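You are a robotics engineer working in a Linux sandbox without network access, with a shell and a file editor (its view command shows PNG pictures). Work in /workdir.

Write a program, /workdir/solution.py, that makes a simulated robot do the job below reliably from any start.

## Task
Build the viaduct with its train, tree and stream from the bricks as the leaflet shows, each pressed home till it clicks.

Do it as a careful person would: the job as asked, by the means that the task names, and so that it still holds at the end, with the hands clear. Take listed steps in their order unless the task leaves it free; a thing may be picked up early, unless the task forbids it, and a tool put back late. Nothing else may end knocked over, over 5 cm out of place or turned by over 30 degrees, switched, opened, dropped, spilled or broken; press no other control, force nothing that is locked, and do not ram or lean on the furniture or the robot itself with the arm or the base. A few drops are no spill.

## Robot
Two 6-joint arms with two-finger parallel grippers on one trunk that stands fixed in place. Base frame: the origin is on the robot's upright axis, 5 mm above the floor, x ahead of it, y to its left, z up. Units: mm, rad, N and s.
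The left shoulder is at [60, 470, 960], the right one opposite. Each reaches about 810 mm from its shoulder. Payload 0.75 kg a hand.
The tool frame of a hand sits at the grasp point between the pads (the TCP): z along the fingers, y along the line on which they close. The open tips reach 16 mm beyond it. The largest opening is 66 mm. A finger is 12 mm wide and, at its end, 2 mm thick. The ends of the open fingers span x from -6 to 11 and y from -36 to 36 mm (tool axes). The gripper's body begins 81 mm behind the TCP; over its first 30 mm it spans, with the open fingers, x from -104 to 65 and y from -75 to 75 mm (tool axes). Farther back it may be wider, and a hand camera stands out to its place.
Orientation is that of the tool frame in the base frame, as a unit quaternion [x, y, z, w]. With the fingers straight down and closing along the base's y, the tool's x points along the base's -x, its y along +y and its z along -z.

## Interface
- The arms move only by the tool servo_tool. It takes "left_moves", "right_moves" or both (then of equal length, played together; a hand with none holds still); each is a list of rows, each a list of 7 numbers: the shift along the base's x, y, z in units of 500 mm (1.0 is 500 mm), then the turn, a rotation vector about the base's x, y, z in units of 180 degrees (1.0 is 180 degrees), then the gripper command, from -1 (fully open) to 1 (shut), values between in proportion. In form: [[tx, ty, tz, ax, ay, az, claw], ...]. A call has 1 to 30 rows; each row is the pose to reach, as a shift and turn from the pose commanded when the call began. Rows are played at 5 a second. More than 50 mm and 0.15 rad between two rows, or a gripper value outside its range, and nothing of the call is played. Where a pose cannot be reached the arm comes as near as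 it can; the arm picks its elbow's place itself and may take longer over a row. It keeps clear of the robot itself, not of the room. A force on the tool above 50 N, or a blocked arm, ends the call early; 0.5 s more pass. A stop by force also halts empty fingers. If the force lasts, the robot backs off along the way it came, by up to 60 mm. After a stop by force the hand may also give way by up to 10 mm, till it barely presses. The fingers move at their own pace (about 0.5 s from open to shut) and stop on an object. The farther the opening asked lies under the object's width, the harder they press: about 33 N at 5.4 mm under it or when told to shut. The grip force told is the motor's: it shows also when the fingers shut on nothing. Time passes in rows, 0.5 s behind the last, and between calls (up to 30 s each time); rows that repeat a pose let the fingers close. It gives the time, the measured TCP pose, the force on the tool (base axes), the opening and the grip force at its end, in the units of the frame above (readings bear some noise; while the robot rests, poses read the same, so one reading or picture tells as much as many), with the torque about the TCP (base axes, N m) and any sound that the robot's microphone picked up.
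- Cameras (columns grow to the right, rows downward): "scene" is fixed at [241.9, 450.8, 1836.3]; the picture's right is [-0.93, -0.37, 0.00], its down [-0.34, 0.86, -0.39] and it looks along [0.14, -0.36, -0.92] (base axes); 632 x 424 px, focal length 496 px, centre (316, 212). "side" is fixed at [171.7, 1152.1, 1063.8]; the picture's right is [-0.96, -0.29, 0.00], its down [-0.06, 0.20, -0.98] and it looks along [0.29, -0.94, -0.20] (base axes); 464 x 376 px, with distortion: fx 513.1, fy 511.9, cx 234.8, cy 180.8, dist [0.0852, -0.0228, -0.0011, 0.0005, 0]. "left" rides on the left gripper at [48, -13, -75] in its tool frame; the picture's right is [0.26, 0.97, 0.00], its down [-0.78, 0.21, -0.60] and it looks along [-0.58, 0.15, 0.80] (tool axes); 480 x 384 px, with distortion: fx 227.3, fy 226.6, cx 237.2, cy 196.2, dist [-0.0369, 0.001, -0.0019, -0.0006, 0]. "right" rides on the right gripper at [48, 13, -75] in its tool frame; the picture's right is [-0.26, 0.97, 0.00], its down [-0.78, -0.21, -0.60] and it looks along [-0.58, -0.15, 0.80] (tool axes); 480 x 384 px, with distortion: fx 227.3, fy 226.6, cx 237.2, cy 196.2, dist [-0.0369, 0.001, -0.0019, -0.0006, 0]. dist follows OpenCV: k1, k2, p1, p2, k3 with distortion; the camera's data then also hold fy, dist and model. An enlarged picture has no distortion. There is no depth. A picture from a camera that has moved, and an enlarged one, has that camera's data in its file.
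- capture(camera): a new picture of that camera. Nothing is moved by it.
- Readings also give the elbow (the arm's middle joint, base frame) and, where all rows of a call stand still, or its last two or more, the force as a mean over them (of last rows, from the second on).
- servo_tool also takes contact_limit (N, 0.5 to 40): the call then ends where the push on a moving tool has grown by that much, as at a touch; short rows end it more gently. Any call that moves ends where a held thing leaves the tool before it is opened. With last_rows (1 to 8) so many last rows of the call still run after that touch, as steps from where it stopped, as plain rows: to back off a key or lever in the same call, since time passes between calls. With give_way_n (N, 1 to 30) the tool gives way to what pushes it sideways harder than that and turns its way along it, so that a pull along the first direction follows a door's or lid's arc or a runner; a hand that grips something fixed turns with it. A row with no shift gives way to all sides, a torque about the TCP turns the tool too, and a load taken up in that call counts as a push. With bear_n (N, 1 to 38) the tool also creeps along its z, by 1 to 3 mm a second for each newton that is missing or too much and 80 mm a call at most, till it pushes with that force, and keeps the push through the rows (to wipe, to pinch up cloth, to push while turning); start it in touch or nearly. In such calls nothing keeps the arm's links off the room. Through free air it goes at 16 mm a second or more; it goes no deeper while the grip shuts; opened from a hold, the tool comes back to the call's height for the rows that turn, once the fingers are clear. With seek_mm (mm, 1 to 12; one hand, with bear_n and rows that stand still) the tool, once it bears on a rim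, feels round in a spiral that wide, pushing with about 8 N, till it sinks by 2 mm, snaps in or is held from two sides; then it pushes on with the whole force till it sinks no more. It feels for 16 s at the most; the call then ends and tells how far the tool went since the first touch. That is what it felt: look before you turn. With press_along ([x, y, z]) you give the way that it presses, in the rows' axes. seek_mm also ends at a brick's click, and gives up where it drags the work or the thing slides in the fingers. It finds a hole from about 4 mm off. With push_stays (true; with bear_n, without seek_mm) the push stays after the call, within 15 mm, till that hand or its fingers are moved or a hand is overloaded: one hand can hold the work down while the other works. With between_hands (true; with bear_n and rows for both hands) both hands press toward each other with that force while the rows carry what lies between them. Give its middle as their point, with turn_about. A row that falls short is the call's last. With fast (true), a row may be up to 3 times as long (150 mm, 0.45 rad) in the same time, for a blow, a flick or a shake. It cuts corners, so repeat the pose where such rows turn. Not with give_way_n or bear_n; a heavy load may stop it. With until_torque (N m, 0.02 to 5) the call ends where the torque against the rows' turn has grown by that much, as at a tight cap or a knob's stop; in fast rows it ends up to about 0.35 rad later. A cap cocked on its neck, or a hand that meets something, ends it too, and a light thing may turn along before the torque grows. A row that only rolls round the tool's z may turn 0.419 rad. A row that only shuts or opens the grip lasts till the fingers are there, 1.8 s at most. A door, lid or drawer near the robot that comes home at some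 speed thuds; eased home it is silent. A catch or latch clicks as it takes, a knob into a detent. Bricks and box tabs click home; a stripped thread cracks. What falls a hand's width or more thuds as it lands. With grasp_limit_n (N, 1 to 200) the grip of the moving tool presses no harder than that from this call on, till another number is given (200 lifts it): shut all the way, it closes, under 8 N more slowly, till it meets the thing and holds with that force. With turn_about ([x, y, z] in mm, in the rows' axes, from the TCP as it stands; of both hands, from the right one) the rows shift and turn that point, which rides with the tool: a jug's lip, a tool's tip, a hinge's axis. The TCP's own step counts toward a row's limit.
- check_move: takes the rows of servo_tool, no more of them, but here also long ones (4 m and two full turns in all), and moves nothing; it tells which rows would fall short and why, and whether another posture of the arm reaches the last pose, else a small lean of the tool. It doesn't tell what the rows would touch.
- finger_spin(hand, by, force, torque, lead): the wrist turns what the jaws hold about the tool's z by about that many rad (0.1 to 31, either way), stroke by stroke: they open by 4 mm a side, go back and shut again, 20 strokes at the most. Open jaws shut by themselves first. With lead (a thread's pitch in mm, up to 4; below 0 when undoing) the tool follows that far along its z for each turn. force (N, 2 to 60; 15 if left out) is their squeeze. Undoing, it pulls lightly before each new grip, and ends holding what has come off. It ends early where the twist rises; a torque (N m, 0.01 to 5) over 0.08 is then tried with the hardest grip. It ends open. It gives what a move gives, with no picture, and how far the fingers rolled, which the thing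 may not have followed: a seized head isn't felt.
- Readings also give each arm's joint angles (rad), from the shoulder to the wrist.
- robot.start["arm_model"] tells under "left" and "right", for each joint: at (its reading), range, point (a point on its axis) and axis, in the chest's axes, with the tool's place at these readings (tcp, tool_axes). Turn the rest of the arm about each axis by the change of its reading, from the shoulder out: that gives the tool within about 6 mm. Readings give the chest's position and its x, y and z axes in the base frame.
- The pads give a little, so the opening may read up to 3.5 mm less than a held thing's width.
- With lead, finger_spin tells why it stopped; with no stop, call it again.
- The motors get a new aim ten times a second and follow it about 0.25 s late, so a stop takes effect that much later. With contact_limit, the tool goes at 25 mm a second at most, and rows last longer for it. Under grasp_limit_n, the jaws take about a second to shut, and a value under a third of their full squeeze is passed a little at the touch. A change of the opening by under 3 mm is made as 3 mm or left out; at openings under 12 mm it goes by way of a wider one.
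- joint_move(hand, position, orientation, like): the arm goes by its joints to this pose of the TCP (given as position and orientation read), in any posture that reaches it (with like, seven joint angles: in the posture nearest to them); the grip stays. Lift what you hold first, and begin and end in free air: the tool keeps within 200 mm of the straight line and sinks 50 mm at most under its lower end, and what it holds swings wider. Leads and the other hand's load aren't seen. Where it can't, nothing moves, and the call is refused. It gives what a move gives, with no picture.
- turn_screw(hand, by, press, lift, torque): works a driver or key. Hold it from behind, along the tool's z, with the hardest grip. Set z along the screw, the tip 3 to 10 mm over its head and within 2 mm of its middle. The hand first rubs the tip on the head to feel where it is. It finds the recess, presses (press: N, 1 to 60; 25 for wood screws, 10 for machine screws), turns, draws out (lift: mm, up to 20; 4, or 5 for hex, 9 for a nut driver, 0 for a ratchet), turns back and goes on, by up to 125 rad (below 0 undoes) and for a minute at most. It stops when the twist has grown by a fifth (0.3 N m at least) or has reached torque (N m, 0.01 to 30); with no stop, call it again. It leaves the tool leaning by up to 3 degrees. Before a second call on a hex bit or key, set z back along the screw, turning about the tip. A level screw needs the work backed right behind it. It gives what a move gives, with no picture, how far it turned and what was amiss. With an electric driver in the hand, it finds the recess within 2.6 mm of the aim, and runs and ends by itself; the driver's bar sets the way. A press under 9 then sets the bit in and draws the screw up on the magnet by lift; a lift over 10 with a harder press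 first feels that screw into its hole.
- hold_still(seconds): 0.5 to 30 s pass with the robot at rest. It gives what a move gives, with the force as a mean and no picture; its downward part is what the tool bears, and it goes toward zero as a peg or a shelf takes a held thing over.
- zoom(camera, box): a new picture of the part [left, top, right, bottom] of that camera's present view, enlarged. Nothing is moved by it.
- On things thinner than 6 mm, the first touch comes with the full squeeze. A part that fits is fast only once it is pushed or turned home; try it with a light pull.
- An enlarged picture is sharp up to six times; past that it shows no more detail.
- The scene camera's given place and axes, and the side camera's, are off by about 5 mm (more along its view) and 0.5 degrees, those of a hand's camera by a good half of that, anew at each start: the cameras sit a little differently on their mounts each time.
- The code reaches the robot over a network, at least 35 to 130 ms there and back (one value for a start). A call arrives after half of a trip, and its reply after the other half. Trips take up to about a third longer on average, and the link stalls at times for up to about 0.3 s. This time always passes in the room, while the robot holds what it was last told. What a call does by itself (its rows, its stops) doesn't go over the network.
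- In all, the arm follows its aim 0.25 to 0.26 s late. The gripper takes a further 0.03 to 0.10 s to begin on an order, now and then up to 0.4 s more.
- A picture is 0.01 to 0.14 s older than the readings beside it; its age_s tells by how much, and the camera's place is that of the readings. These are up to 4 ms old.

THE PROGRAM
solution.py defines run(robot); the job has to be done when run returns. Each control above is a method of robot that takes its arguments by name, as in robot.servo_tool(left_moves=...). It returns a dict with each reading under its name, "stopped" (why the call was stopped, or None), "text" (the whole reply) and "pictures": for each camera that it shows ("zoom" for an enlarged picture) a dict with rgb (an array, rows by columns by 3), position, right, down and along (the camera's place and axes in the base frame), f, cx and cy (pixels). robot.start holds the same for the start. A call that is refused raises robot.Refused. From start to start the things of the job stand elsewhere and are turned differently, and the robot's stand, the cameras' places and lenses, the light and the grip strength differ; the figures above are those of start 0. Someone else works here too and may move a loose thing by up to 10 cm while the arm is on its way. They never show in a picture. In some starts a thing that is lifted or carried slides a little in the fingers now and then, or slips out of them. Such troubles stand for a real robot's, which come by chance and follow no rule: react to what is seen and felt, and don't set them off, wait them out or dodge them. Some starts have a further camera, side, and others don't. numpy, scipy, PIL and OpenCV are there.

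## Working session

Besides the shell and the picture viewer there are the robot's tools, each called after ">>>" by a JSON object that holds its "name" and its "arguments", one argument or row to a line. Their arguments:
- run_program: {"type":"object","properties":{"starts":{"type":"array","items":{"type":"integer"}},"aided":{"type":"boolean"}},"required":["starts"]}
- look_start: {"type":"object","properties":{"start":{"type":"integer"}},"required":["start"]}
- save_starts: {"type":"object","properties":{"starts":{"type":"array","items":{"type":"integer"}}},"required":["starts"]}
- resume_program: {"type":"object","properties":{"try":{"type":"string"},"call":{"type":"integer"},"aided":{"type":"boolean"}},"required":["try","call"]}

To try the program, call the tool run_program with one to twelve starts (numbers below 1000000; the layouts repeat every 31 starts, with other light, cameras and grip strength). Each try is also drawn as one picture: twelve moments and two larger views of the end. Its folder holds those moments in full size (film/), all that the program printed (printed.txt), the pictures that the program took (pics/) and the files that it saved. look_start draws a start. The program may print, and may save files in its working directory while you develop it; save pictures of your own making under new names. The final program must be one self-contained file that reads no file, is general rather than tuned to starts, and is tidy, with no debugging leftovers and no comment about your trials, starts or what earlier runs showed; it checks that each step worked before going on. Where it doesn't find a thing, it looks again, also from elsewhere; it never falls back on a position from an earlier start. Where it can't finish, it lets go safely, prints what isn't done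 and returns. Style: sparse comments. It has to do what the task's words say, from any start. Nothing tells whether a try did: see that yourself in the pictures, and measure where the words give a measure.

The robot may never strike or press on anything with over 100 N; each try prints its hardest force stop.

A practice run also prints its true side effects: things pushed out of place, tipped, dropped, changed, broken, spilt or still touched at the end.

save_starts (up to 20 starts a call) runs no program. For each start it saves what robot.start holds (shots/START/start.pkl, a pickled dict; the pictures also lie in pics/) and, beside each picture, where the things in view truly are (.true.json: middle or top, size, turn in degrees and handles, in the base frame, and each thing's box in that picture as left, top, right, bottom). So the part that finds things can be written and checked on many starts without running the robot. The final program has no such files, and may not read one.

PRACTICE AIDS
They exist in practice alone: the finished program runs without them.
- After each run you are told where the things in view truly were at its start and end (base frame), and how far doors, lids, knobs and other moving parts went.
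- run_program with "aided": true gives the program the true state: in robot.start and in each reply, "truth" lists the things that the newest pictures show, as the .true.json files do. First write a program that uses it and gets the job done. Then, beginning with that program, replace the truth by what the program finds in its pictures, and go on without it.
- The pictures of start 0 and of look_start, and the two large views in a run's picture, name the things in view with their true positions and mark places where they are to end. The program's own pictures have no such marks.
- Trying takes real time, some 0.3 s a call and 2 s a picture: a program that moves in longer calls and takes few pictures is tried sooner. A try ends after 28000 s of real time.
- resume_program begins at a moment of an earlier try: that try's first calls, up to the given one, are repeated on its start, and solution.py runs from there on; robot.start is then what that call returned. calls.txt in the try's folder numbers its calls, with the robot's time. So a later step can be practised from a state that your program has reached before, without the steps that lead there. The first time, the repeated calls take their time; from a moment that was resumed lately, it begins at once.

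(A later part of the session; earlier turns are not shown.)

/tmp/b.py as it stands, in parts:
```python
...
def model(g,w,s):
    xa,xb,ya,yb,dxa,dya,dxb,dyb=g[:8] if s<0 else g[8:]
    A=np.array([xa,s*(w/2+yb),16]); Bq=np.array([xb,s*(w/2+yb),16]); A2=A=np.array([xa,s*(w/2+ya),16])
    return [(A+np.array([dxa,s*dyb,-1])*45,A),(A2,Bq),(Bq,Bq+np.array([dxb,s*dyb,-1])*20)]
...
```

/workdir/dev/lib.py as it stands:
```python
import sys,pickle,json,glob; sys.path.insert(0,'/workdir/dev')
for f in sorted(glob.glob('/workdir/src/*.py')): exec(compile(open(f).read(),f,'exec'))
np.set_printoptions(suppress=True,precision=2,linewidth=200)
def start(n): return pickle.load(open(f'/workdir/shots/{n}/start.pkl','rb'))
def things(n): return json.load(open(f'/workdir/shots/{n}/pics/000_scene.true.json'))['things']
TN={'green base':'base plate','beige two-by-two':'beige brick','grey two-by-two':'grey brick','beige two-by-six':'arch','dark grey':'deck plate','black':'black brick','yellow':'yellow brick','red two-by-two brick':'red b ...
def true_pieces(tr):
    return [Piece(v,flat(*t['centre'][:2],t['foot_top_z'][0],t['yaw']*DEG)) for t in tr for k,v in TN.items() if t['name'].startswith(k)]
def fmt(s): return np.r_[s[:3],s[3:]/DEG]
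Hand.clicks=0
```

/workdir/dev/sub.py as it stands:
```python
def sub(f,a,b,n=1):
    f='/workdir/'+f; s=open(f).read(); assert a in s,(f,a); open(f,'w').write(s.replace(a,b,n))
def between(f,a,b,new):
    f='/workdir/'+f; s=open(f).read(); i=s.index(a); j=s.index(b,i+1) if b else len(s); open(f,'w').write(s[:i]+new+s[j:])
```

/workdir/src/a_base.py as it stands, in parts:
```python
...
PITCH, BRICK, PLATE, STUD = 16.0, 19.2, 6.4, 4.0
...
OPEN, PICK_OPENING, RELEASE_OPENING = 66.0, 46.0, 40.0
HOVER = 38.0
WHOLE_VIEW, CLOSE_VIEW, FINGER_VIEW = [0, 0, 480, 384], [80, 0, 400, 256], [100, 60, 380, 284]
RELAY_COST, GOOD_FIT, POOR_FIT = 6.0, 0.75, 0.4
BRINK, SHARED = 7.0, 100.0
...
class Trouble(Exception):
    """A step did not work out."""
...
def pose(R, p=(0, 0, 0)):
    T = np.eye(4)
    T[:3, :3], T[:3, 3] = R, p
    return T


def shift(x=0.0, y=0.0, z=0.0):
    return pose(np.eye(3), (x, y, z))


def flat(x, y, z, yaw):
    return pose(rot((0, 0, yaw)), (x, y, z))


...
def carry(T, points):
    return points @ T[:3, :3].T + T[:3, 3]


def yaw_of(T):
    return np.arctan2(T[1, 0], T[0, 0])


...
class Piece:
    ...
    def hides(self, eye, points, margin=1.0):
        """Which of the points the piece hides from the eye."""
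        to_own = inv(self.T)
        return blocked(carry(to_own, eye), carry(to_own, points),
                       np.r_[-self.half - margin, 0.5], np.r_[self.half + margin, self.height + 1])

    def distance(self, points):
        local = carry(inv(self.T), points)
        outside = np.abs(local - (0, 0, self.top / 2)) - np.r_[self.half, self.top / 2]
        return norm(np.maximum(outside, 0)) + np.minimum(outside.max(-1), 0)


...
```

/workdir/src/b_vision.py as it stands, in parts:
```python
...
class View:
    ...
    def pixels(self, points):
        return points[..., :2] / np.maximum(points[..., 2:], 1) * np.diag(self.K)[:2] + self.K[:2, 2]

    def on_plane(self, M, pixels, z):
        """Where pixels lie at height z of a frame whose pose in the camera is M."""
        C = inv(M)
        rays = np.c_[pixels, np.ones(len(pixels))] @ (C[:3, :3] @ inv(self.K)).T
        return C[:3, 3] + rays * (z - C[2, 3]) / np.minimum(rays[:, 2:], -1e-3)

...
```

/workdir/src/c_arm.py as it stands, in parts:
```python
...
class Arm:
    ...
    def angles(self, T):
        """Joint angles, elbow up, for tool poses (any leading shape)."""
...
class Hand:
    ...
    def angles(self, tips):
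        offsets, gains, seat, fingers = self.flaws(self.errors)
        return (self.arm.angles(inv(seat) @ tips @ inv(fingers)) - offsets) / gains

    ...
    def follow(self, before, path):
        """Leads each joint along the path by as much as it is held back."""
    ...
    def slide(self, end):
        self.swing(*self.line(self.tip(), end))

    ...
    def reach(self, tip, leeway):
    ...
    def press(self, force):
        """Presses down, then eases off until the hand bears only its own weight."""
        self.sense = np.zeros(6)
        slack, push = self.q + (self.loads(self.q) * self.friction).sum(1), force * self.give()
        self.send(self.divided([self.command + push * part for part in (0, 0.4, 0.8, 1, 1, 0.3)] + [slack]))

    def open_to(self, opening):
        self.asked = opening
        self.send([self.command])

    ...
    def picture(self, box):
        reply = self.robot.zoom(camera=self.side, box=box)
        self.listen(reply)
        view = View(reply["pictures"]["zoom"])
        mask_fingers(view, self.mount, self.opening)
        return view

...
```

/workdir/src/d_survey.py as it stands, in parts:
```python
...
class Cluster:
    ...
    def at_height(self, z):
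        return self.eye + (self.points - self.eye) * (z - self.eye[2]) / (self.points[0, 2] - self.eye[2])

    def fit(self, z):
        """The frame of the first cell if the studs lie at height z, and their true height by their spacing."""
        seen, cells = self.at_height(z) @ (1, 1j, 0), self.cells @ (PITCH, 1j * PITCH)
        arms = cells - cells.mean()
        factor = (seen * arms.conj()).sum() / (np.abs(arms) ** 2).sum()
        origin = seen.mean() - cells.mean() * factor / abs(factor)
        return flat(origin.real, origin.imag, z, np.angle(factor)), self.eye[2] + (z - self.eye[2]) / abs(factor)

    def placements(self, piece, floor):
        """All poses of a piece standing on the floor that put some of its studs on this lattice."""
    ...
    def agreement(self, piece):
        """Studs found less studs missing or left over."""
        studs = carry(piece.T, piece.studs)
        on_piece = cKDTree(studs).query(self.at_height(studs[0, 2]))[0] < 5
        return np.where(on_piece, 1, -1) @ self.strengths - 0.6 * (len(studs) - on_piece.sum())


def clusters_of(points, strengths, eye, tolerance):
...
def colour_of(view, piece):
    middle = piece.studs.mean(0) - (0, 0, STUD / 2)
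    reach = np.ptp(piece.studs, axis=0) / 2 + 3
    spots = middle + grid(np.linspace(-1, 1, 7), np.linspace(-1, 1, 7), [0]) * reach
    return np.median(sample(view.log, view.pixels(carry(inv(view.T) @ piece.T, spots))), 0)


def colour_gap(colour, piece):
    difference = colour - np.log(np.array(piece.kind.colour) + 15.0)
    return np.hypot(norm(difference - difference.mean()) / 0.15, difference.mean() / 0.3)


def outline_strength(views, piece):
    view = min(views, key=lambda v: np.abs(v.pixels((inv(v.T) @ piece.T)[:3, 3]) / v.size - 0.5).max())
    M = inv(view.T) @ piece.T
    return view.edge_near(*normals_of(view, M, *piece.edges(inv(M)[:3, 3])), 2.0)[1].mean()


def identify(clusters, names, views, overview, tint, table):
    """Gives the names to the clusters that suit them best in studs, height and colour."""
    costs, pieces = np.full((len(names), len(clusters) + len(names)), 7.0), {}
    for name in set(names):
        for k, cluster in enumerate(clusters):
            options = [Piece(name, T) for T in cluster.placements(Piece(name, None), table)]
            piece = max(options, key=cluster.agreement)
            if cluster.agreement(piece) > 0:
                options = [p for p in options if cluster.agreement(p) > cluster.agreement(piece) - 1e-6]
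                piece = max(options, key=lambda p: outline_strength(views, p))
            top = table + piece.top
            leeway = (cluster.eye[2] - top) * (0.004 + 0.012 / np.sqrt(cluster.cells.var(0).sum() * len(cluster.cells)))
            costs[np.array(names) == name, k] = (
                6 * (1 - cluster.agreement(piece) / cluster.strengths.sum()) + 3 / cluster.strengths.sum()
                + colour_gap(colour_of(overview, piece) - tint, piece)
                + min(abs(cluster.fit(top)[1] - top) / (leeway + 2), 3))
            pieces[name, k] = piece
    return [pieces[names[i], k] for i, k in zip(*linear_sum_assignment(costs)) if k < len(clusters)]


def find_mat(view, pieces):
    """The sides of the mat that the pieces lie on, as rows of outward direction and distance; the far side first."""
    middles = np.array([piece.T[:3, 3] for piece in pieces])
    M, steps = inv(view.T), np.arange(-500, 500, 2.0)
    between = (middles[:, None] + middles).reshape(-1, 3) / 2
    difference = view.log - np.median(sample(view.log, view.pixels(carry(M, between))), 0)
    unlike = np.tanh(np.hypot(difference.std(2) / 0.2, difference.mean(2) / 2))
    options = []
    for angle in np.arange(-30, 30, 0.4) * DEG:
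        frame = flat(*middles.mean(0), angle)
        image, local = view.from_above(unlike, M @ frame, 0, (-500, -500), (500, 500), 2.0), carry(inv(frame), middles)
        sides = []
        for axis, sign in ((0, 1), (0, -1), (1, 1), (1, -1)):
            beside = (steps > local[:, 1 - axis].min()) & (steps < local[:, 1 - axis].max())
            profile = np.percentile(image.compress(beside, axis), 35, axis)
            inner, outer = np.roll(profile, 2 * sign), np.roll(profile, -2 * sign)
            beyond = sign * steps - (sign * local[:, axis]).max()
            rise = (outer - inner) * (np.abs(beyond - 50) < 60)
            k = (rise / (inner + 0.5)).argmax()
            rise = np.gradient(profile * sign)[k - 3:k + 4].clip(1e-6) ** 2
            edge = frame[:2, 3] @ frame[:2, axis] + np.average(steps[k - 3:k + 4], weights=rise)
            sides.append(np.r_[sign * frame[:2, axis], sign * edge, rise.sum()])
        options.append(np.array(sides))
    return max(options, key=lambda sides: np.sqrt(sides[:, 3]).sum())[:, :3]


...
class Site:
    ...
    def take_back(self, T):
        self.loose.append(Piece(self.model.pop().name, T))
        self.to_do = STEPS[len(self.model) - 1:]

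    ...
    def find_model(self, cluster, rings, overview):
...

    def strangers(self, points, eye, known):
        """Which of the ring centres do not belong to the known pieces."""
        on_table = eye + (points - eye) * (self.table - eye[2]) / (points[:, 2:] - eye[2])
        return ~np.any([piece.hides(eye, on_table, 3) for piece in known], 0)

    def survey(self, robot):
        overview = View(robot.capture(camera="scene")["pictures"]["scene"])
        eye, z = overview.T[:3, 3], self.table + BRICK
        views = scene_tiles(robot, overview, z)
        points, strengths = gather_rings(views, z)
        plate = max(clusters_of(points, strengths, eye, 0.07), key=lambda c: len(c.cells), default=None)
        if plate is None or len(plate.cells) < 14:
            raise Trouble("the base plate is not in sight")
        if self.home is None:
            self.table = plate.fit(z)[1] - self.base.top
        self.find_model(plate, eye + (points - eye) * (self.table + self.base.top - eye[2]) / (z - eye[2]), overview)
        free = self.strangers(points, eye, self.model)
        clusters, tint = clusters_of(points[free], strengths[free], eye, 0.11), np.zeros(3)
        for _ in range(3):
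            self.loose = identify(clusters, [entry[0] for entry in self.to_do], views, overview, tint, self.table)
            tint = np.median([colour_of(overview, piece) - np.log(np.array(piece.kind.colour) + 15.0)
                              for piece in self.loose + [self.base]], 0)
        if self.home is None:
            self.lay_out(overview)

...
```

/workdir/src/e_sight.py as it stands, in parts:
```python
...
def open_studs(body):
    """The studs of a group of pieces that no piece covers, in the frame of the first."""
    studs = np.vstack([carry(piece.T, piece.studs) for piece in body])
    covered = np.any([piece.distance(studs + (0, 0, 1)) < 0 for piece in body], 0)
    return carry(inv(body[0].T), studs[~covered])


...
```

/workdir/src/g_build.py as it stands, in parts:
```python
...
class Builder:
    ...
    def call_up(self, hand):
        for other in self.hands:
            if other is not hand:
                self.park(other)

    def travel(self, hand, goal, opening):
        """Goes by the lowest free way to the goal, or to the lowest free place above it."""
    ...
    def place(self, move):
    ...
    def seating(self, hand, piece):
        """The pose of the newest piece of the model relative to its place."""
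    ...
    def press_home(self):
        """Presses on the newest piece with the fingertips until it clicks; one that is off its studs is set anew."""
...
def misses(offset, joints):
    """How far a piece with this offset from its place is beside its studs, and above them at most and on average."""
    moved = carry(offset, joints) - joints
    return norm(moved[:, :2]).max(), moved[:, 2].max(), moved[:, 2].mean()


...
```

```bash
cd /workdir && cat src/g_build.py; cat dev/trace.py dev/tr.py dev/x_limit.py dev/spy.py
```

```text
# ---------------------------------------------------------------- building

class Builder:
    def __init__(self, robot):
        self.robot, self.site = robot, Site(TABLE_GUESS)
        self.hands = [Hand(robot, side) for side in ("left", "right")]
        self.placer, self.confirmed = None, False

    def prepare(self):
        site = self.site
        for hand in self.hands:
            hand.take_command()
            hand.swing(hand.angles(hand.berth))
            hand.parked = True
        site.survey(self.robot)
        for hand in reversed(self.hands):
            self.find_bearings(hand)
        site.base.T = min((site.base.T @ flat(0, 0, 0, turn) for turn in (0, np.pi)), key=self.effort)

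    def find_bearings(self, hand):
        """Lets a hand's camera find the fingers, and its own place over the pieces."""
        self.call_up(hand)
        site, shoulder = self.site, hand.arm.shoulder[:2]
        x, y = outward = np.mean(sorted((piece.T[:2, 3] - shoulder for piece in site.loose), key=norm)[:4], 0)
        at = shoulder + outward * min(norm(outward) - 40, 540) / norm(outward)
        for turn, height, share in ((0, 170, 0.94), (0.7, 140, 0.94), (-0.7, 140, 0.9), (0, 110, 0.85), (0.3, 150, 0.6)):
            self.travel(hand, grip(np.arctan2(-y, -x) + turn, 0, (*at, site.table + height)), OPEN)
            views = [hand.picture(box) for box in (FINGER_VIEW, WHOLE_VIEW, CLOSE_VIEW)]
            with suppress(Trouble):
                hand.mount = locate_fingers(views[0], hand.mount, hand.opening, share)
                return sight_all(hand, views, site)
        raise Trouble(f"the {hand.side} camera does not find its bearings")

    def effort(self, T):
        """How hard the model is to build on the base plate taken this way round."""
        site, total = copy(self.site), 0
        site.base = Piece(site.base.name, T)
        site.model, site.loose = [site.base], []
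        for entry in site.to_do:
            target = site.target(*entry)
            way = cheapest(Planner(site, self.hands, target, target).ways_to_place())
            total += way.cost ** 2 if way else 1000
            site.model.append(target)
        return total

    def build(self):
        for _ in range(len(STEPS) + 12):
            name = self.site.to_do[0][0]
            self.persist(self.bring, f"setting the {name} in place")
            self.persist(self.press_home, f"pressing the {name} home")
            if not self.site.to_do:
                return
        raise Trouble("too many pieces would not go home")

    def persist(self, action, what):
        troubled = False
        for _ in range(16):
            try:
                if troubled:
                    self.recover()
                if action():
                    return
                troubled = False
            except Trouble as trouble:
                print(f"While {what}: {trouble}. Looking again.")
                troubled = True
        raise Trouble(f"{what} failed")

    def bring(self):
        """Brings the next piece one move nearer to its place; tells whether it is there."""
        move = next(filter(None, next_moves(self.site, self.hands)), None)
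        if not move:
            raise Trouble("none is seen within reach")
        try:
            return self.approach(move) and self.perform(move)
        except Trouble:
            self.site.setbacks.append((move.end if move.hand.held else move.piece.T) @ move.grasp)
            raise

    def perform(self, move):
        if move.purpose == "drag":
            self.drag(move)
        else:
            self.lift(move)
            if move.purpose == "place":
                self.place(move)
            else:
                self.set_down(move.hand, move.end)
        if move.piece is self.site.base:
            self.recover()
        return move.purpose == "place"

    def recover(self):
        self.clear_hands()
        self.site.survey(self.robot)
        self.confirmed = True

    def clear_hands(self):
        for hand in self.hands:
            if not hand.parked:
                hand.slide(shift(z=HOVER) @ hand.tip())
                hand.take_command()
                if hand.held and hand.opening > 20:
                    self.set_down(hand, hand.refuge)
                hand.held = None
                self.park(hand)

    def park(self, hand):
        if not hand.parked:
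            self.travel(hand, hand.berth, OPEN)
            hand.parked = True

    def call_up(self, hand):
        for other in self.hands:
            if other is not hand:
                self.park(other)

    def travel(self, hand, goal, opening):
        """Goes by the lowest free way to the goal, or to the lowest free place above it."""
        relief, points = self.site.relief(without=[hand.held]), hand_points(max(opening, hand.opening))
        if hand.held:
            points = np.r_[points, carry(hand.hold, piece_points(hand.held))]
        raised = np.array([shift(z=z) for z in range(0, 300, 5)]) @ goal
        start, goal = hand.tip(), raised[(relief.gap(raised, points, True) > 0).argmax()]
        for level in np.arange(min(start[2, 3], goal[2, 3]), 1100, 15):
            up, over = (shift(z=max(0, level - T[2, 3])) @ T for T in (start, goal))
            way = np.linspace(hand.angles(up), hand.angles(over), 40)
            if relief.gap(np.array([hand.tip(q) for q in way]), points, True).min() > 6:
                break
        hand.asked = opening
        stops = hand.line(start, up) + [way[-1]] + hand.line(over, goal)
        hand.swing(*stops)

    def approach(self, move):
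        """Brings the fingers just above a piece by the hand's camera; tells whether the move still suits it."""
        hand, piece = move.hand, move.piece
        self.call_up(hand)
        body = self.site.model if piece is self.site.base else [piece]
        others = [other for other in self.site.model + self.site.loose if other not in body]
        self.travel(hand, shift(z=HOVER) @ piece.T @ move.grasp, PICK_OPENING)
        last_in_view = shift(z=34 / max(-move.grasp[2, 0], 0.2)) @ piece.T @ move.grasp
        if hand.tip()[2, 3] > last_in_view[2, 3]:
            hand.slide(last_in_view)
        for _ in range(3):
            before = piece.T
            sight(hand, hand.picture(CLOSE_VIEW), body, others, leap=int(piece is not self.site.base))
            above = shift(z=piece.top + 8 - move.grasp[2, 3]) @ piece.T @ move.grasp
            if norm((piece.T - before)[:2, 3]) > 6 or hand.arm.room(hand.angles(piece.T @ move.grasp)) < 0.02:
                return False
            if norm((hand.tip() - above)[:2, 3]) < 6:
                break
            hand.slide(above)
        return True

    def lift(self, move):
        hand, piece = move.hand, move.piece
        hand.reach(piece.T @ move.grasp, 2.5 if piece.height == BRICK else 1.2)
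        hand.open_to(0)
        if not 27 < hand.opening < 34:
            hand.open_to(PICK_OPENING)
            raise Trouble("the fingers did not get hold of it")
        x, _, z, _, lean, _ = untwist(inv(hand.tip()) @ piece.T @ move.grasp)
        hand.held, hand.hold = piece, twist((x, 0, z, 0, lean, 0)) @ inv(move.grasp)
        hand.holds, hand.refuge = [hand.hold], piece.T if move.purpose == "place" else move.end
        hand.slide(shift(z=HOVER) @ hand.tip())

    def set_down(self, hand, T):
        self.travel(hand, shift(z=10) @ T @ inv(hand.hold), 0)
        hand.slide(shift(z=-0.5) @ T @ inv(hand.hold))
        self.let_go(hand, T, PICK_OPENING)

    def cramped(self, tip):
        """Whether fingers at this pose have the base plate's studs close beside them, where they would wedge."""
        return self.site.base.distance(tip[:3, 3]) < 6 and tip[2, 3] > self.site.table + PLATE

    def let_go(self, hand, T, opening):
        hand.held.T, hand.held, place = T, None, hand.tip()
        if self.cramped(place):
            hand.open_to(hand.opening + 3.2)
            hand.slide(shift(z=9) @ place)
        hand.open_to(opening)
        hand.slide(shift(z=HOVER) @ place)

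    def drag(self, move):
        hand, piece = move.hand, move.piece
        start, end, hand.asked = piece.T @ move.grasp, move.end @ move.grasp, 0
        hand.reach(shift(z=9) @ start, 3)
        path = [shift(z=z) @ start for z in (5, 2.5, 1, 0)] + list(np.linspace(start, end, 12))
        hand.follow(hand.q, [hand.angles(T) + min(k, 4) * hand.give() for k, T in enumerate(path)])
        piece.T = hand.tip() @ inv(move.grasp)
        piece.T = flat(*piece.T[:2, 3], self.site.table, yaw_of(move.end))
        self.site.move_model(self.site.base.T)
        hand.slide(shift(z=HOVER) @ hand.tip())

    def sight_model(self, hand, view, body, others, leap=0):
        """The model's pose in the camera. Its studs all look alike, so a large shift calls for a new survey."""
        before, confirmed, self.confirmed = self.site.base.T, self.confirmed, False
        M, spot = sight(hand, view, body, others, 0 if confirmed else leap), hand.tip()[:3, 3]
        if norm(carry(self.site.base.T @ inv(before), spot) - spot) > 5.3 and not confirmed:
            raise Trouble("the model has moved")
        return M

    def offset(self, hand, seat, leap=0):
        """The pose of the held piece relative to its place in the model, from one picture."""
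        if hand.opening < 20:
            raise Trouble("it slipped out of the fingers")
        view = hand.picture(CLOSE_VIEW)
        hold, quality = measure_hold(hand, view)
        if quality < POOR_FIT:
            raise Trouble("it lies askew in the fingers")
        hand.note_hold(hold)
        hand.held.T = hand.tip() @ hold
        return inv(hand.mount @ self.sight_model(hand, view, self.site.model, self.site.loose, leap) @ seat) @ hold

    def place(self, move):
        site, hand, piece = self.site, move.hand, move.piece
        seat, target = inv(site.base.T) @ move.end, Piece(piece.name, move.end)
        aside = site.free_side(target)

        def aim(height, away):
            return site.base.T @ seat @ shift(*aside * away, height) @ inv(hand.hold)

        self.travel(hand, aim(25, 6), 0)
        height = self.offset(hand, seat, leap=1)[2, 3]
        while height > 30:
            hand.slide(aim(height - 15, 6))
            height = min(self.offset(hand, seat)[2, 3], height - 15)
        hand.slide(aim(10, 5))
        self.offset(hand, seat)
        hand.clicks, joints = 0, site.joints(Piece(piece.name, site.base.T @ seat))
        try:
            self.peck(hand, seat, aim, joints)
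        except Trouble:
            # A piece that may have sunk onto its studs is left there, or it would take the model up with it.
            wide, _, height = misses(inv(site.base.T @ seat) @ hand.tip() @ hand.hold, joints)
            if hand.clicks < 1 and (height > STUD + 1 or wide > 2.5 and height > STUD - 1) or hand.opening < 20:
                raise
        site.add(piece, site.base.T @ seat)
        self.placer = hand
        self.let_go(hand, piece.T, RELEASE_OPENING)

    def peck(self, hand, seat, aim, joints):
        """Dabs the held piece on its studs until it sinks onto them, and presses it down."""
        def pressed_in():
            for force in (min(12 + 1.7 * len(joints), 24), 30):
                hand.press(force)
                proud = 0 if hand.clicks > 0 else misses(self.offset(hand, seat), joints)[1]
                if not 2.4 < proud < STUD - 0.4:
                    break
            return proud < 3

        goal, unloaded, start = (7.5, 2), hand.force[2], self.site.base.T @ seat
        for count in range(40):
            hand.dab(aim(*goal))
            load = max(hand.force[2] - unloaded - 1, 0)
            wide, highest, height = misses(self.offset(hand, seat), joints)
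            if height > 15 or load > (12 if height > 8 else 25):
                raise Trouble("something is in the way")
            resting = height < STUD + 0.7 or height < STUD + 2 and load > 3
            if highest < STUD - 0.25 and wide < 2 or resting and wide < 0.45 + 0.02 * count:
                if self.cramped(aim(STUD, 0)) or pressed_in():
                    return
            elif wide > 9 or norm((self.site.base.T @ seat - start)[:3, 3]) > 20:
                break
            else:
                hand.correct(aim(goal[0] + resting * load / 2, goal[1]))
                if wide < 3 or count > 1:
                    goal = 2.1, 0.2
        raise Trouble("it does not find its studs")

    def seating(self, hand, piece):
        """The pose of the newest piece of the model relative to its place."""
        view, rest = hand.picture(CLOSE_VIEW), self.site.model[:-1]
        M = self.sight_model(hand, view, rest, self.site.loose + [piece]) @ piece.seat
        piece.T = self.site.base.T @ piece.seat
        changes = [shift(*change) for change in grid((-4, 0, 4), (-4, 0, 4), [STUD])]
        found, quality = search_piece(view, M, piece, spread(0.3, 0.3, 2, 0.03, 0.03, 0.01), changes, rest)
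        return inv(M) @ found

    def press_home(self):
        """Presses on the newest piece with the fingertips until it clicks; one that is off its studs is set anew."""
        site, hand, piece = self.site, self.placer, self.site.model[-1]
        joints = site.joints(piece)
        if hand.parked:
            self.call_up(hand)
            self.travel(hand, shift(z=HOVER) @ piece.T @ inv(hand.hold), RELEASE_OPENING)
        x = joints[:, 0]
        ends = [x.mean()] * 2 if np.ptp(x) < 20 else [x.min() + 8, x.max() - 8]
        for at, force in zip([x.mean()] + ends * 3, (18, 24, 24, 30, 30, None)):
            offset = self.seating(hand, piece)
            wide, highest, _ = misses(offset, joints)
            if hand.clicks > 0 and highest < 3 or hand.clicks < 1 and wide > 2.2 and highest > 2.5 or not force:
                break
            spot = np.array([min(at, piece.studs[:, 0].max() + 5), 0, piece.height + 1])
            touch = pose((piece.T @ inv(hand.hold))[:3, :3], carry(piece.T @ offset, spot))
            hand.asked = 0
            hand.reach(shift(z=10) @ touch, 3)
            hand.follow(hand.q, [hand.angles(shift(z=z) @ touch) for z in (5, 2, 0)])
            hand.press(force)
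            hand.slide(shift(z=24) @ touch)
            hand.open_to(RELEASE_OPENING)
        if hand.clicks < 1 and highest > 2.5:
            site.take_back(flat(*(piece.T @ offset)[:2, 3], piece.T[2, 3] + STUD, yaw_of(piece.T @ offset)))
        return True


def misses(offset, joints):
    """How far a piece with this offset from its place is beside its studs, and above them at most and on average."""
    moved = carry(offset, joints) - joints
    return norm(moved[:, :2]).max(), moved[:, 2].max(), moved[:, 2].mean()


def run(robot):
    builder = Builder(robot)
    try:
        builder.prepare()
        builder.build()
    except Trouble as trouble:
        print(f"Not finished: {trouble}. Still to add: {', '.join(entry[0] for entry in builder.site.to_do)}.")
    for _ in range(3):
        with suppress(Trouble):
            builder.clear_hands()

# ---- dev tracing
import traceback
from copy import deepcopy
_run = run
CK, PK, B, _VIEWS = [], {}, [], {}
def fmt(s): return np.r_[s[:3], s[3:] / DEG]
def _k(): return len(SPY.log) - 1 + K0
def _say(*a): print('#%d' % _k(), *a, file=TR, flush=True)
def _wrap(cls, name, after=None, before=None):
    f = getattr(cls, name)
    def g(self, *a, **k):
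        if before: before(self, *a, **k)
        r = f(self, *a, **k)
        if after: after(r, self, *a, **k)
        return r
    setattr(cls, name, g)
def _plain(o, memo):
    if id(o) in memo: return memo[id(o)]
    if isinstance(o, (Builder, Hand, Arm, Site, Piece)):
        d = memo[id(o)] = {'__c': type(o).__name__}
        d.update({k: _plain(v, memo) for k, v in o.__dict__.items() if k not in ('robot', 'kind')}); return d
    if isinstance(o, list): return [_plain(v, memo) for v in o]
    if isinstance(o, View): return _VIEWS.setdefault(id(o), {'__c': 'View', 'K': o.K, 'clear': o.clear, 'size': o.size, 'T': o.T})
    return deepcopy(o)
def _rich(o, memo, robot):
    if id(o) in memo: return memo[id(o)]
    if isinstance(o, dict) and '__c' in o:
        c = globals()[o['__c']]; x = memo[id(o)] = c.__new__(c)
        x.__dict__.update({k: _rich(v, memo, robot) for k, v in o.items() if k != '__c'})
        if c is Piece: x.kind = KINDS[x.name]
        if c in (Builder, Hand): x.robot = robot
        return x
    if isinstance(o, list): return [_rich(v, memo, robot) for v in o]
    return deepcopy(o)
def _ck(b, *a):
    B[:] = [b]; CK.append((_k(), _plain(b, {}))); _say('==', b.site.to_do[0][:2], 't=%.0f real=%.0f' % (max(h.reply['time_s'] for h in b.hands), time.time() - T0))
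def _mv(kind):
    return lambda b, m, *a: m and _say(kind, m.hand.side + ':' + m.purpose, m.piece.name, 'cost %.1f' % m.cost, m.piece.T[:2, 3].round(), round(yaw_of(m.piece.T) / DEG), 'lean %.0f' % (np.arcsin(-m.grasp[2, 0]) / DEG), '->', None if m.end is None else m.end[:3, 3].round())
def _trace():
    global sight, search_piece, locate_fingers
    _wrap(Builder, 'bring', before=_ck)
    _wrap(Builder, 'lift', before=_mv('lift')); _wrap(Builder, 'drag', before=_mv('drag'))
    _wrap(Builder, 'offset', lambda r, b, h, s, **k: _say('  off', fmt(untwist(r)), 'hold', h.hold[:3, 3].round(1), 'sh %.2f' % LAST[0], 'base', b.site.base.T[:2, 3].round(1), 'F', h.force[2]))
    _wrap(Builder, 'seating', lambda r, b, h, p: _say('  gap %.1f/%.1f sh %.2f' % (*misses(r, b.site.joints(p))[1::-1], LAST[0])))
    _wrap(Site, 'take_back', lambda *a: _say('TAKEBACK'))
    _wrap(Hand, 'picture', before=lambda h, box: B and PK.update({_k() + 1: _plain(B[0], {})}))
    _wrap(Site, 'survey', before=lambda *a: B and PK.update({_k() + 1: _plain(B[0], {})}))
    _wrap(Hand, 'press', lambda r, h, f, *a, **k: _say('  press', f, h.clicks))
    _wrap(Hand, 'reach', lambda r, h, T, *a: _say('  reach', (h.tip() - T)[:3, 3].round(1)))
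    _wrap(Hand, 'read', lambda r, h, rep: (rep.get('heard') or rep.get('stopped')) and _say('  !', rep.get('heard'), rep.get('stopped')))
    _wrap(Site, 'survey', lambda r, s, *a: _say('survey', len(s.loose), 'of', len(s.to_do), 'table %.1f' % s.table, s.base.T[:2, 3].round()))
    s0, f0, l0 = sight, search_piece, locate_fingers
    def sight(hand, view, body, *a, **k):
        T, t = body[0].T, hand.tip(); r = s0(hand, view, body, *a, **k); d = fmt(untwist(inv(T) @ body[0].T)); e = (hand.tip() - t)[:3, 3]
        if len(body[0].studs) < 50 or norm(e) > 1.5: _say('  sight', body[0].name, d[[0, 1, 5]].round(1), 'hand', e.round(1))
        return r
    def search_piece(*a, **k):
        r = f0(*a, **k); LAST[0] = r[1]; return r
    def locate_fingers(*a):
        r = l0(*a); _say('fingers', r[:3, 3].round(1)); return r
    def init(s, *a): Exception.__init__(s, *a); _say('TROUBLE', *a)
    Trouble.__init__ = init
LAST = [0]
def run(robot):
    global SPY, K0, TR, T0
    SPY = Spy(robot); TR = open('trace.txt', 'w'); T0 = time.time(); K0 = RESUME[1] if RESUME else 0; _trace()
    try:
        if RESUME:
            b = _rich([s for k, s in pickle.load(open('/workdir/runs/%s/ck.pkl' % RESUME[0], 'rb')) if k == K0][-1], {}, SPY)
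            try: b.build()
            except Trouble as e: print('Not finished', e)
            b.clear_hands()
        else: _run(SPY)
    except Exception: _say(traceback.format_exc()); print('EXC', traceback.format_exc()[-200:])
    finally: _say('END real=%.0f' % (time.time() - T0)); SPY.save(); pickle.dump(CK, open('ck.pkl', 'wb')); pickle.dump((K0, PK), open('pk.pkl', 'wb'))
# compact digest of a run's trace; uneventful moves are shown as peck counts only (-a: all)
import sys,re
ALL='-a' in sys.argv
for run in [a for a in sys.argv[1:] if a!='-a']:
    lines=['']; n=0
    def flush():
        global n
        if n: lines[-1]+=' o%d'%n; n=0
    for l in open(f'/workdir/runs/{run}/trace.txt'):
        w=l.split()
        if not l.startswith('#'):
            if w and not l.startswith(' ') and 'Error' in l: flush(); lines[-1]+=' '+l.rstrip()[:150]
            continue
        if w[1]=='off': n+=1; continue
        if w[1] in('reach','fingers','Traceback'): continue
        if w[1]=='sight':
            v=[float(a) for a in re.findall(r'-?\d+\.\d*',l)]
            if max(map(abs,v))>6: flush(); lines[-1]+=' S(%s)'%' '.join('%.0f'%a for a in v)
            continue
        flush()
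        if w[1]=='==': lines.append(w[0])
        elif w[1] in('lift','drag'): lines[-1]+=' %s %s %s c%s ln%s'%('lift' if w[1]=='lift' else 'drag',w[2][0],' '.join(w[3:w.index('cost')]).replace(' brick',''),w[w.index('cost')+1],w[w.index('lean')+1])
        elif w[1]=='press': lines[-1]+=' P'+w[2][:2]
        elif w[1]=='gap': lines[-1]+=' g'+w[2]
        elif w[1]=='!': lines[-1]+=' !'+' '.join(a for a in w[2:] if a!='None')[:100]
        elif w[1]=='survey': lines[-1]+=' survey %s/%s'%(w[2],w[4])
        elif w[1]=='TROUBLE': lines[-1]+=' '+w[0]+' T:'+' '.join(w[2:])[:50]
        else: lines[-1]+=' '+' '.join(w[1:])[:70]
    flush(); out='--- '+run; last=None
    for l in lines:
        m=re.fullmatch(r'#\d+ lift \w [a-z ]+ c\S+ ln\S+( o(\d+)( P\d+ o\d)?( g\S+)? !click P\d+ g\S+)?( END.*)?',l); key=re.sub(r'#\d+','',l)
        if m and not ALL and int(m[2] or 0)<20: out+=' '+(m[2] or 'R')+('p' if m[3] else '')+('f' if m[4] else '')+(m[5] or '')
        elif key==last: out+=' "'
        else: out+='\n'+l+' |'
        last=key
    print(out)
_rec=Builder.recover; NREC=[0]
def _r(b,*a):
    NREC[0]+=1
    if NREC[0]>5: raise RuntimeError('too many troubles')
    _rec(b,*a)
Builder.recover=_r
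import pickle, time
np.set_printoptions(suppress=True, linewidth=200, precision=2)
class Spy:
    def __init__(s, robot):
        s.robot = robot; s.start = robot.start; s.Refused = robot.Refused; s.log = [('start', {}, s.pack(robot.start), 0)]
    def pack(s, r):
        r = dict(r); r['pictures'] = {k: {**p, 'rgb': cv2.imencode('.jpg', p['rgb'][..., ::-1], [cv2.IMWRITE_JPEG_QUALITY, 95, cv2.IMWRITE_JPEG_SAMPLING_FACTOR, cv2.IMWRITE_JPEG_SAMPLING_FACTOR_444])[1]} for k, p in r.get('pictures', {}).items()}
        return r
    def __getattr__(s, name):
        def call(**kw):
            t = time.time(); r = getattr(s.robot, name)(**kw); s.log.append((name, kw, s.pack(r), time.time() - t)); return r
        return call
    def save(s): pickle.dump(s.log, open('log.pkl', 'wb'))
    def peek(s, P, k=6, cam='side'):
        v = View(s.start['pictures'][cam]); u = v.pixels(carry(inv(v.T), np.array(P, float))); h = v.size / k / 2
        try: return s.zoom(camera=cam, box=[int(a) for a in np.r_[u - h, u + h]])
        except s.Refused as e: print('peek', e)
```

```bash
cd /workdir && awk -F'[# ]' '$2>=545' runs/023_start84/trace.txt | cut -c1-170; ls runs/023_start84 runs/023_start84/film; cat dev/st.py
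```

```text
#546   off [ 1.02  0.39 58.28 -0.12 -0.15 -0.08] hold [4.5 0.2 9.8] sh 1.00 base [337.4 202.2] F 1.1
#548   off [-0.07  0.01 43.18 -0.24  0.26  0.15] hold [4.6 0.2 9.9] sh 1.00 base [337.6 202.2] F 1.6
#550   off [ 0.48 -0.27 27.92 -0.11 -0.33  0.09] hold [ 4.4  0.2 10. ] sh 1.00 base [337.5 202. ] F 1.0
#552   off [-0.19  0.03  9.8  -0.06 -0.33 -0.17] hold [4.4 0.2 9.9] sh 1.00 base [337.7 202. ] F 1.7
#554   off [ 0.29 -0.09  7.06 -0.03 -0.02  0.14] hold [4.5 0.2 9.9] sh 1.00 base [337.4 202.1] F 1.9
#556   off [ 0.17  0.14  3.14  0.04 -0.25 -0.27] hold [4.4 0.2 9.8] sh 0.97 base [337.7 202.1] F 4.1
#557   ! click None
#557   press 18.8 1
#560   gap 0.3/0.2 sh 0.94
#560 == ('lime round brick', 10) t=685 real=1368
#563   sight lime round brick [0.3 0.2 0.2] hand [0.1 0.1 0. ]
#563 lift left:place lime round brick cost 2.2 [514. 275.] 177 lean -12 -> [361. 255. 782.]
#564   reach [1.8 1.2 1.9]
#568   off [-1.02  0.16 23.34  0.7   0.39  0.5 ] hold [-1.8  0.2 13.2] sh 0.84 base [336.7 202.9] F -2.6
#570   off [ 0.16  0.73  8.87  0.56 -0.23 -0.18] hold [-1.7  0.2 13.2] sh 0.84 base [336.9 202.8] F 1.7
#572   off [ 0.78  0.69  7.18 -0.13  0.15 -0.01] hold [-1.7  0.2 13.2] sh 0.82 base [336.8 202.8] F 2.1
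#574   off [ 1.97  2.79  2.84  0.43 -0.16 -0.33] hold [-1.8  0.2 13.4] sh 0.87 base [336.9 202.7] F 8.4
#575   press 18.8 0
#576   off [ 1.91  2.76  2.75  0.68  0.03 -0.37] hold [-1.8  0.1 13.4] sh 0.87 base [336.9 202.6] F 1.9
#577   press 30 0
#578   off [ 1.98  2.85  2.72  0.76  0.06 -0.27] hold [-1.8  0.1 13.4] sh 0.87 base [337.  202.5] F 2.7
#581   gap 5.3/1.6 sh 0.36
#582   reach [-0.9 -0.2  0.2]
#584   press 18 0
#587   gap -2.5/0.6 sh 0.44
#588   reach [-0.3 -1.3 -0.3]
#590   press 24 0
#593   gap -3.8/0.8 sh 0.35
#594   reach [0.4 0.3 0. ]
#596   press 24 0
#599   gap -9.6/0.5 sh 0.35
#600   reach [-0.5  0.4  0.1]
#602   press 30 0
#605   gap -7.5/0.8 sh 0.42
#606   reach [-0.4 -0.5  0.6]
#608   press 30 0
#611   gap -4.4/0.8 sh 0.31
#614 END real=1462
runs/023_start84:
calls.txt
ck.pkl
film
film.png
log.pkl
pics
pk.pkl
printed.txt
solution.py
trace.txt

runs/023_start84/film:
00_0s.png
01_43s.png
02_66s.png
03_106s.png
04_139s.png
05_185s.png
06_236s.png
07_332s.png
08_412s.png
09_575s.png
10_672s.png
11_750s.png
# exec me: state(run,k) -> builder, hand, view as they were at picture k; draw(view,hand,pieces)
exec(open('/workdir/dev/lib.py').read()); from replay import *
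from copy import deepcopy
_s=open('/workdir/dev/trace.py').read(); exec(_s[_s.index('def _rich'):_s.index('def _ck')])
_cache={}
def opened(run):
    if run not in _cache: _cache[run]=(load(run),)+pickle.load(open(f'/workdir/runs/{run}/pk.pkl','rb'))
    return _cache[run]
def state(run,k):
    L,K0,PK=opened(run); r=Replay(L); r.k=k-K0-1; b=_rich(PK[k],{},r); e=L[k-K0]
    if e[1]['camera']=='scene': return b,None,View(pic(e))
    h=[h for h in b.hands if h.side==e[1]['camera']][0]
    return b,h,h.picture(0)
def draw(view,camera,pieces,im=None,s=2):
    im=cv2.resize(view.rgb,None,fx=s,fy=s,interpolation=cv2.INTER_CUBIC) if im is None else im
    for p in pieces:
        P=carry(p.T,p.studs); ok=in_sight(view,camera,P,pieces)
        for u in view.pixels(carry(inv(camera),P[ok])): cv2.circle(im,tuple(int(a) for a in (u+.5)*s),3,(255,0,255),-1)
    return im
if __name__=='__main__' and len(sys.argv)>3 and sys.argv[0].endswith('st.py'):
    ims=[]; w=int(sys.argv[1]); lab=[]
    for a in sys.argv[2:]:
        if 'start' in a: run=a; continue
        a=min(k for k in opened(run)[2] if k>=int(a)); b,h,v=state(run,a); lab.append(a)
        if h and h.held: h.held.T=h.tip()@h.hold
        ims.append(draw(v,h.camera() if h else v.T,b.site.model+b.site.loose))
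    montage(ims,min(len(ims),max(1,1500//w)),w,'/workdir/pics/m.png',lab)
```

```bash
cd /workdir && python3 dev/st.py 480 023_start84 572 574 578 581 587 611
```

```text
(no output)
```

View /workdir/pics/m.png

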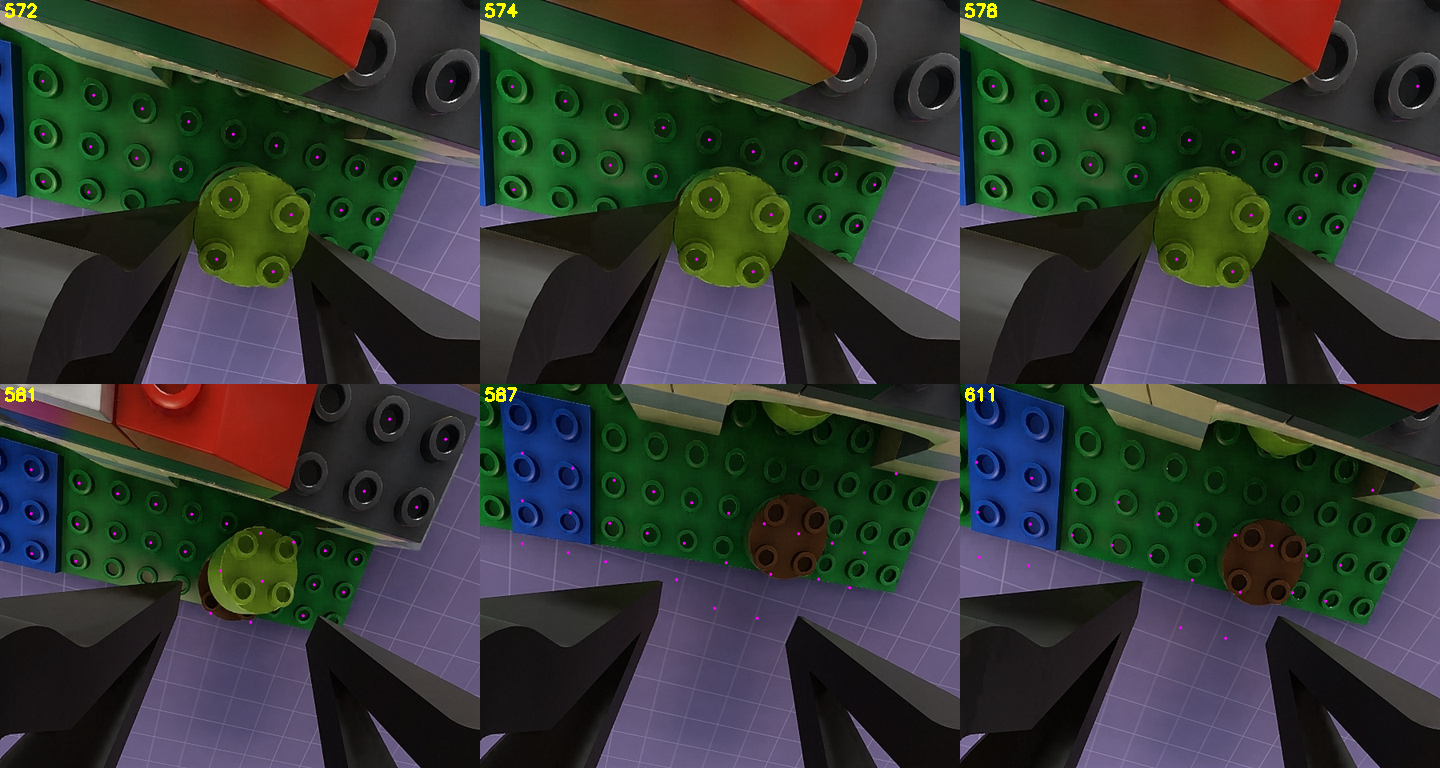

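```bash
cd /workdir; grep -n "highest < STUD" runs/023_start84/solution.py; cat dev/t_seat.py dev/sv.py dev/sub.py; grep -h " ! " runs/02[23]_*/trace.txt | cut -d' ' -f4- | sort | uniq -c
```

```text
1481:            if highest < STUD - 0.25 or resting and wide < 0.45 + 0.02 * count:
# t_seat.py RUN.. : seating re-evaluated; prints odd ones and quality range
exec(open('/workdir/dev/st.py').read())
s0=search_piece; Q=[0]
def search_piece(*a): r=s0(*a); Q[0]=r[1]; return r
for run in sys.argv[1:]:
    out=[];qs=[]
    for l in open(f'/workdir/runs/{run}/trace.txt'):
        w=l.split()
        if len(w)<2 or w[1]!='gap': continue
        k=int(w[0][1:]); b,h,v=state(run,k); b.robot.k-=1; p=b.site.model[-1]; b.confirmed=True
        wide,high,_=misses(b.seating(h,p),b.site.joints(p)); qs.append(Q[0])
        if Q[0]<.6 or wide>1.5 or (h.clicks>0 and abs(high)>2) or abs(high-float(w[2].split('/')[0]))>1.5: out.append('#%d %s c%d %s->%.1f/%.1f q%.2f'%(k,p.name[:5],h.clicks,w[2],high,wide,Q[0]))
    print(run,'%.2f'%np.median(qs),*out,sep=' | ')
# sv.py RUN[:k] ... : redo survey offline, draw top view with rings and names -> pics/m.png
exec(open('/workdir/dev/st.py').read())
def redo(arg):
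    run,*k=arg.split(':'); L=load(run); got={}
    global gather_rings
    g0=gather_rings
    def gather_rings(views,z): r=g0(views,z); got.update(views=views,z=z,rings=r); return r
    if k:
        b=state(run,max(a for a in opened(run)[2] if a<=int(k[0]) and L[a-opened(run)[1]][0]=='capture'))[0]; s,r=b.site,b.robot
    else:
        r=Replay(L); r.k=[i for i,e in enumerate(L) if e[0]=='capture'][0]-1; s=Site(TABLE_GUESS)
    try: s.survey(r)
    except Trouble as e: print(e)
    gather_rings=g0; return s,got
def top(s,got,low=(220,-380),high=(760,560),step=.7):
    low,high=np.array(low),np.array(high); z=got['z']; im=None
    for v in got['views']:
        a=v.from_above(v.rgb,inv(v.T),z,low,high,step); m=v.from_above(np.pad(v.clear[1:-1,1:-1],1),inv(v.T),z,low,high,step)>.99
        im=a*0 if im is None else im; im[m]=a[m]
    im=np.ascontiguousarray(im.transpose(1,0,2)[::-1,::-1]); px=lambda p:tuple(int(a) for a in ((high-p[:2])/step)[::-1]); eye=v.T[:3,3]
    for p,w in zip(*got['rings']): cv2.circle(im,px(p),3 if w>.6 else 2,(255,0,255) if w>.6 else (0,255,255),-1)
    for p in s.loose+s.model[:1]:
        if p.T is None: continue
        c=carry(p.T,np.array([[-1,-1,1],[1,-1,1],[1,1,1],[-1,1,1]])*np.r_[p.half,p.height]); c=eye+(c-eye)*(z-eye[2])/(c[:,2:]-eye[2])
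        cv2.polylines(im,[np.array([px(a) for a in c])],True,(255,255,0)); cv2.putText(im,p.name[:7],px(c.mean(0)+(28,20,0)),0,.55,(255,255,255),2)
    return im
if sys.argv[0].endswith('sv.py'):
    cv2.imwrite('/workdir/pics/m.png',np.vstack([top(*redo(a)) for a in sys.argv[1:]])[...,::-1])
def sub(f,a,b,n=1):
    f='/workdir/'+f; s=open(f).read(); assert a in s,(f,a); open(f,'w').write(s.replace(a,b,n))
def between(f,a,b,new):
    f='/workdir/'+f; s=open(f).read(); i=s.index(a); j=s.index(b,i+1) if b else len(s); open(f,'w').write(s[:i]+new+s[j:])
      2 ! None stopped in row 3 (left hand): the held thing left the tool; the commanded pose is now the measured one
    347 ! click None
      2 ! click, pop None
      8 ! pop None
```

```bash
cd /workdir && cat > /tmp/e.py <<'EOF'
import sys; sys.path.insert(0,'/workdir/dev')
from sub import *
sub('src/a_base.py','RELAY_COST, GOOD_FIT, POOR_FIT = 6.0, 0.75, 0.4','GOOD_FIT, FAIR_FIT, POOR_FIT = 0.75, 0.58, 0.4\nRELAY_COST = 6.0')
G='src/g_build.py'
sub(G,'"""The pose of the newest piece of the model relative to its place."""','"""The pose of the newest piece of the model relative to its place, and how well that fits the picture."""')
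sub(G,'        return inv(M) @ found\n','        return inv(M) @ found, quality\n')
between(G,'    def press_home(self):','\n\ndef misses','''    def press_home(self):
        """Presses on the newest piece with the fingertips until it clicks; one that is off its studs is set anew."""
        site, hand, piece = self.site, self.placer, self.site.model[-1]
        if not hand:
            return True
        if hand.parked:
            self.call_up(hand)
            self.travel(hand, shift(z=HOVER) @ piece.T @ inv(hand.hold), RELEASE_OPENING)
        joints = site.joints(piece)
        x = joints[:, 0]
        ends = [x.mean()] * 2 if np.ptp(x) < 20 else [x.min() + 8, x.max() - 8]
        for at, force in zip([x.mean()] + ends * 3, (18, 24, 24, 30, 30, None)):
            offset, quality = self.seating(hand, piece)
            wide, highest, _ = misses(offset, joints)
            astray = quality < FAIR_FIT or wide > 2.2 and highest > 2.5
            if hand.clicks > 0 and highest < 3 or astray or not force:
                break
            spot = np.array([min(at, piece.studs[:, 0].max() + 5), 0, piece.height + 1])
            self.poke(hand, pose((piece.T @ inv(hand.hold))[:3, :3], carry(piece.T @ offset, spot)), force)
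        self.placer = None
        if hand.clicks < 1 and (astray or highest > 2.5):
            site.take_back(flat(*(piece.T @ offset)[:2, 3], piece.T[2, 3] + STUD, yaw_of(piece.T @ offset)))
            if quality < FAIR_FIT:
                raise Trouble("it has come off its studs")
        return True

    def poke(self, hand, touch, force):
        hand.asked = 0
        hand.reach(shift(z=10) @ touch, 3)
        hand.follow(hand.q, [hand.angles(shift(z=z) @ touch) for z in (5, 2, 0)])
        hand.press(force)
        hand.slide(shift(z=24) @ touch)
        hand.open_to(RELEASE_OPENING)
''')
D='src/d_survey.py'
between(D,'def identify(','def find_mat','''def identify(clusters, names, views, overview, tint, site):
    """Gives the names to the clusters that suit them best in studs, height and colour."""
    costs, pieces = np.full((len(names), len(clusters) + len(names)), 7.0), {}
    for name in set(names):
        for k, cluster in enumerate(clusters):
            floor = site.floor(cluster, Piece(name, None))
            options = [Piece(name, T) for T in cluster.placements(Piece(name, None), floor)]
            piece = max(options, key=cluster.agreement)
            if cluster.agreement(piece) > 0:
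                options = [p for p in options if cluster.agreement(p) > cluster.agreement(piece) - 1e-6]
                piece = max(options, key=lambda p: outline_strength(views, p))
            top = floor + piece.top
            leeway = (cluster.eye[2] - top) * (0.004 + 0.012 / np.sqrt(cluster.cells.var(0).sum() * len(cluster.cells)))
            costs[np.array(names) == name, k] = (
                6 * (1 - cluster.agreement(piece) / cluster.strengths.sum()) + 3 / cluster.strengths.sum()
                + colour_gap(colour_of(overview, piece) - tint, piece) + 1.5 * (floor > site.table)
                + min(abs(cluster.fit(top)[1] - top) / (leeway + 2), 3))
            pieces[name, k] = piece
    return [pieces[names[i], k] for i, k in zip(*linear_sum_assignment(costs)) if k < len(clusters)]


''')
between(D,'    def strangers(','    def survey','''    def strangers(self, points, overview):
        """Which of the ring centres are no studs of the model."""
        studs = carry(self.base.T, open_studs(self.model))
        seen = overview.on_plane(inv(overview.T), overview.pixels(carry(inv(overview.T), studs)), points[0, 2])
        hidden = np.any([piece.hides(overview.T[:3, 3], studs, -2) for piece in self.model], 0)
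        return cKDTree(seen[~hidden]).query(points)[0] > 4

    def floor(self, cluster, piece):
        """The height of what a piece rests on, if these are its studs."""
        floors = [self.table]
        for part in self.model:
            z = part.T[2, 3] + part.top
            if part.distance(cluster.at_height(z + piece.top).mean(0) - (0, 0, piece.top + 1)) < 0:
                floors.append(z)
        return max(floors)

''')
between(D,'        self.find_model(plate','        if self.home is None:\n            self.lay_out','''        riders = [(piece.name, inv(self.base.T) @ piece.T) for piece in self.loose if piece.riding]
        self.find_model(plate, eye + (points - eye) * (self.table + self.base.top - eye[2]) / (z - eye[2]), overview)
        free, names = self.strangers(points, overview), [entry[0] for entry in self.to_do]
        clusters, tint = clusters_of(points[free], strengths[free], eye, 0.11), np.zeros(3)
        for _ in range(3):
            self.loose = identify(clusters, names, views, overview, tint, self)
            tint = np.median([colour_of(overview, piece) - np.log(np.array(piece.kind.colour) + 15.0)
                              for piece in self.loose + [self.base]], 0)
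''')
EOF
python3 /tmp/e.py; grep -n "riding\|riders" src/*
```

```text
src/d_survey.py:237:        riders = [(piece.name, inv(self.base.T) @ piece.T) for piece in self.loose if piece.riding]
```

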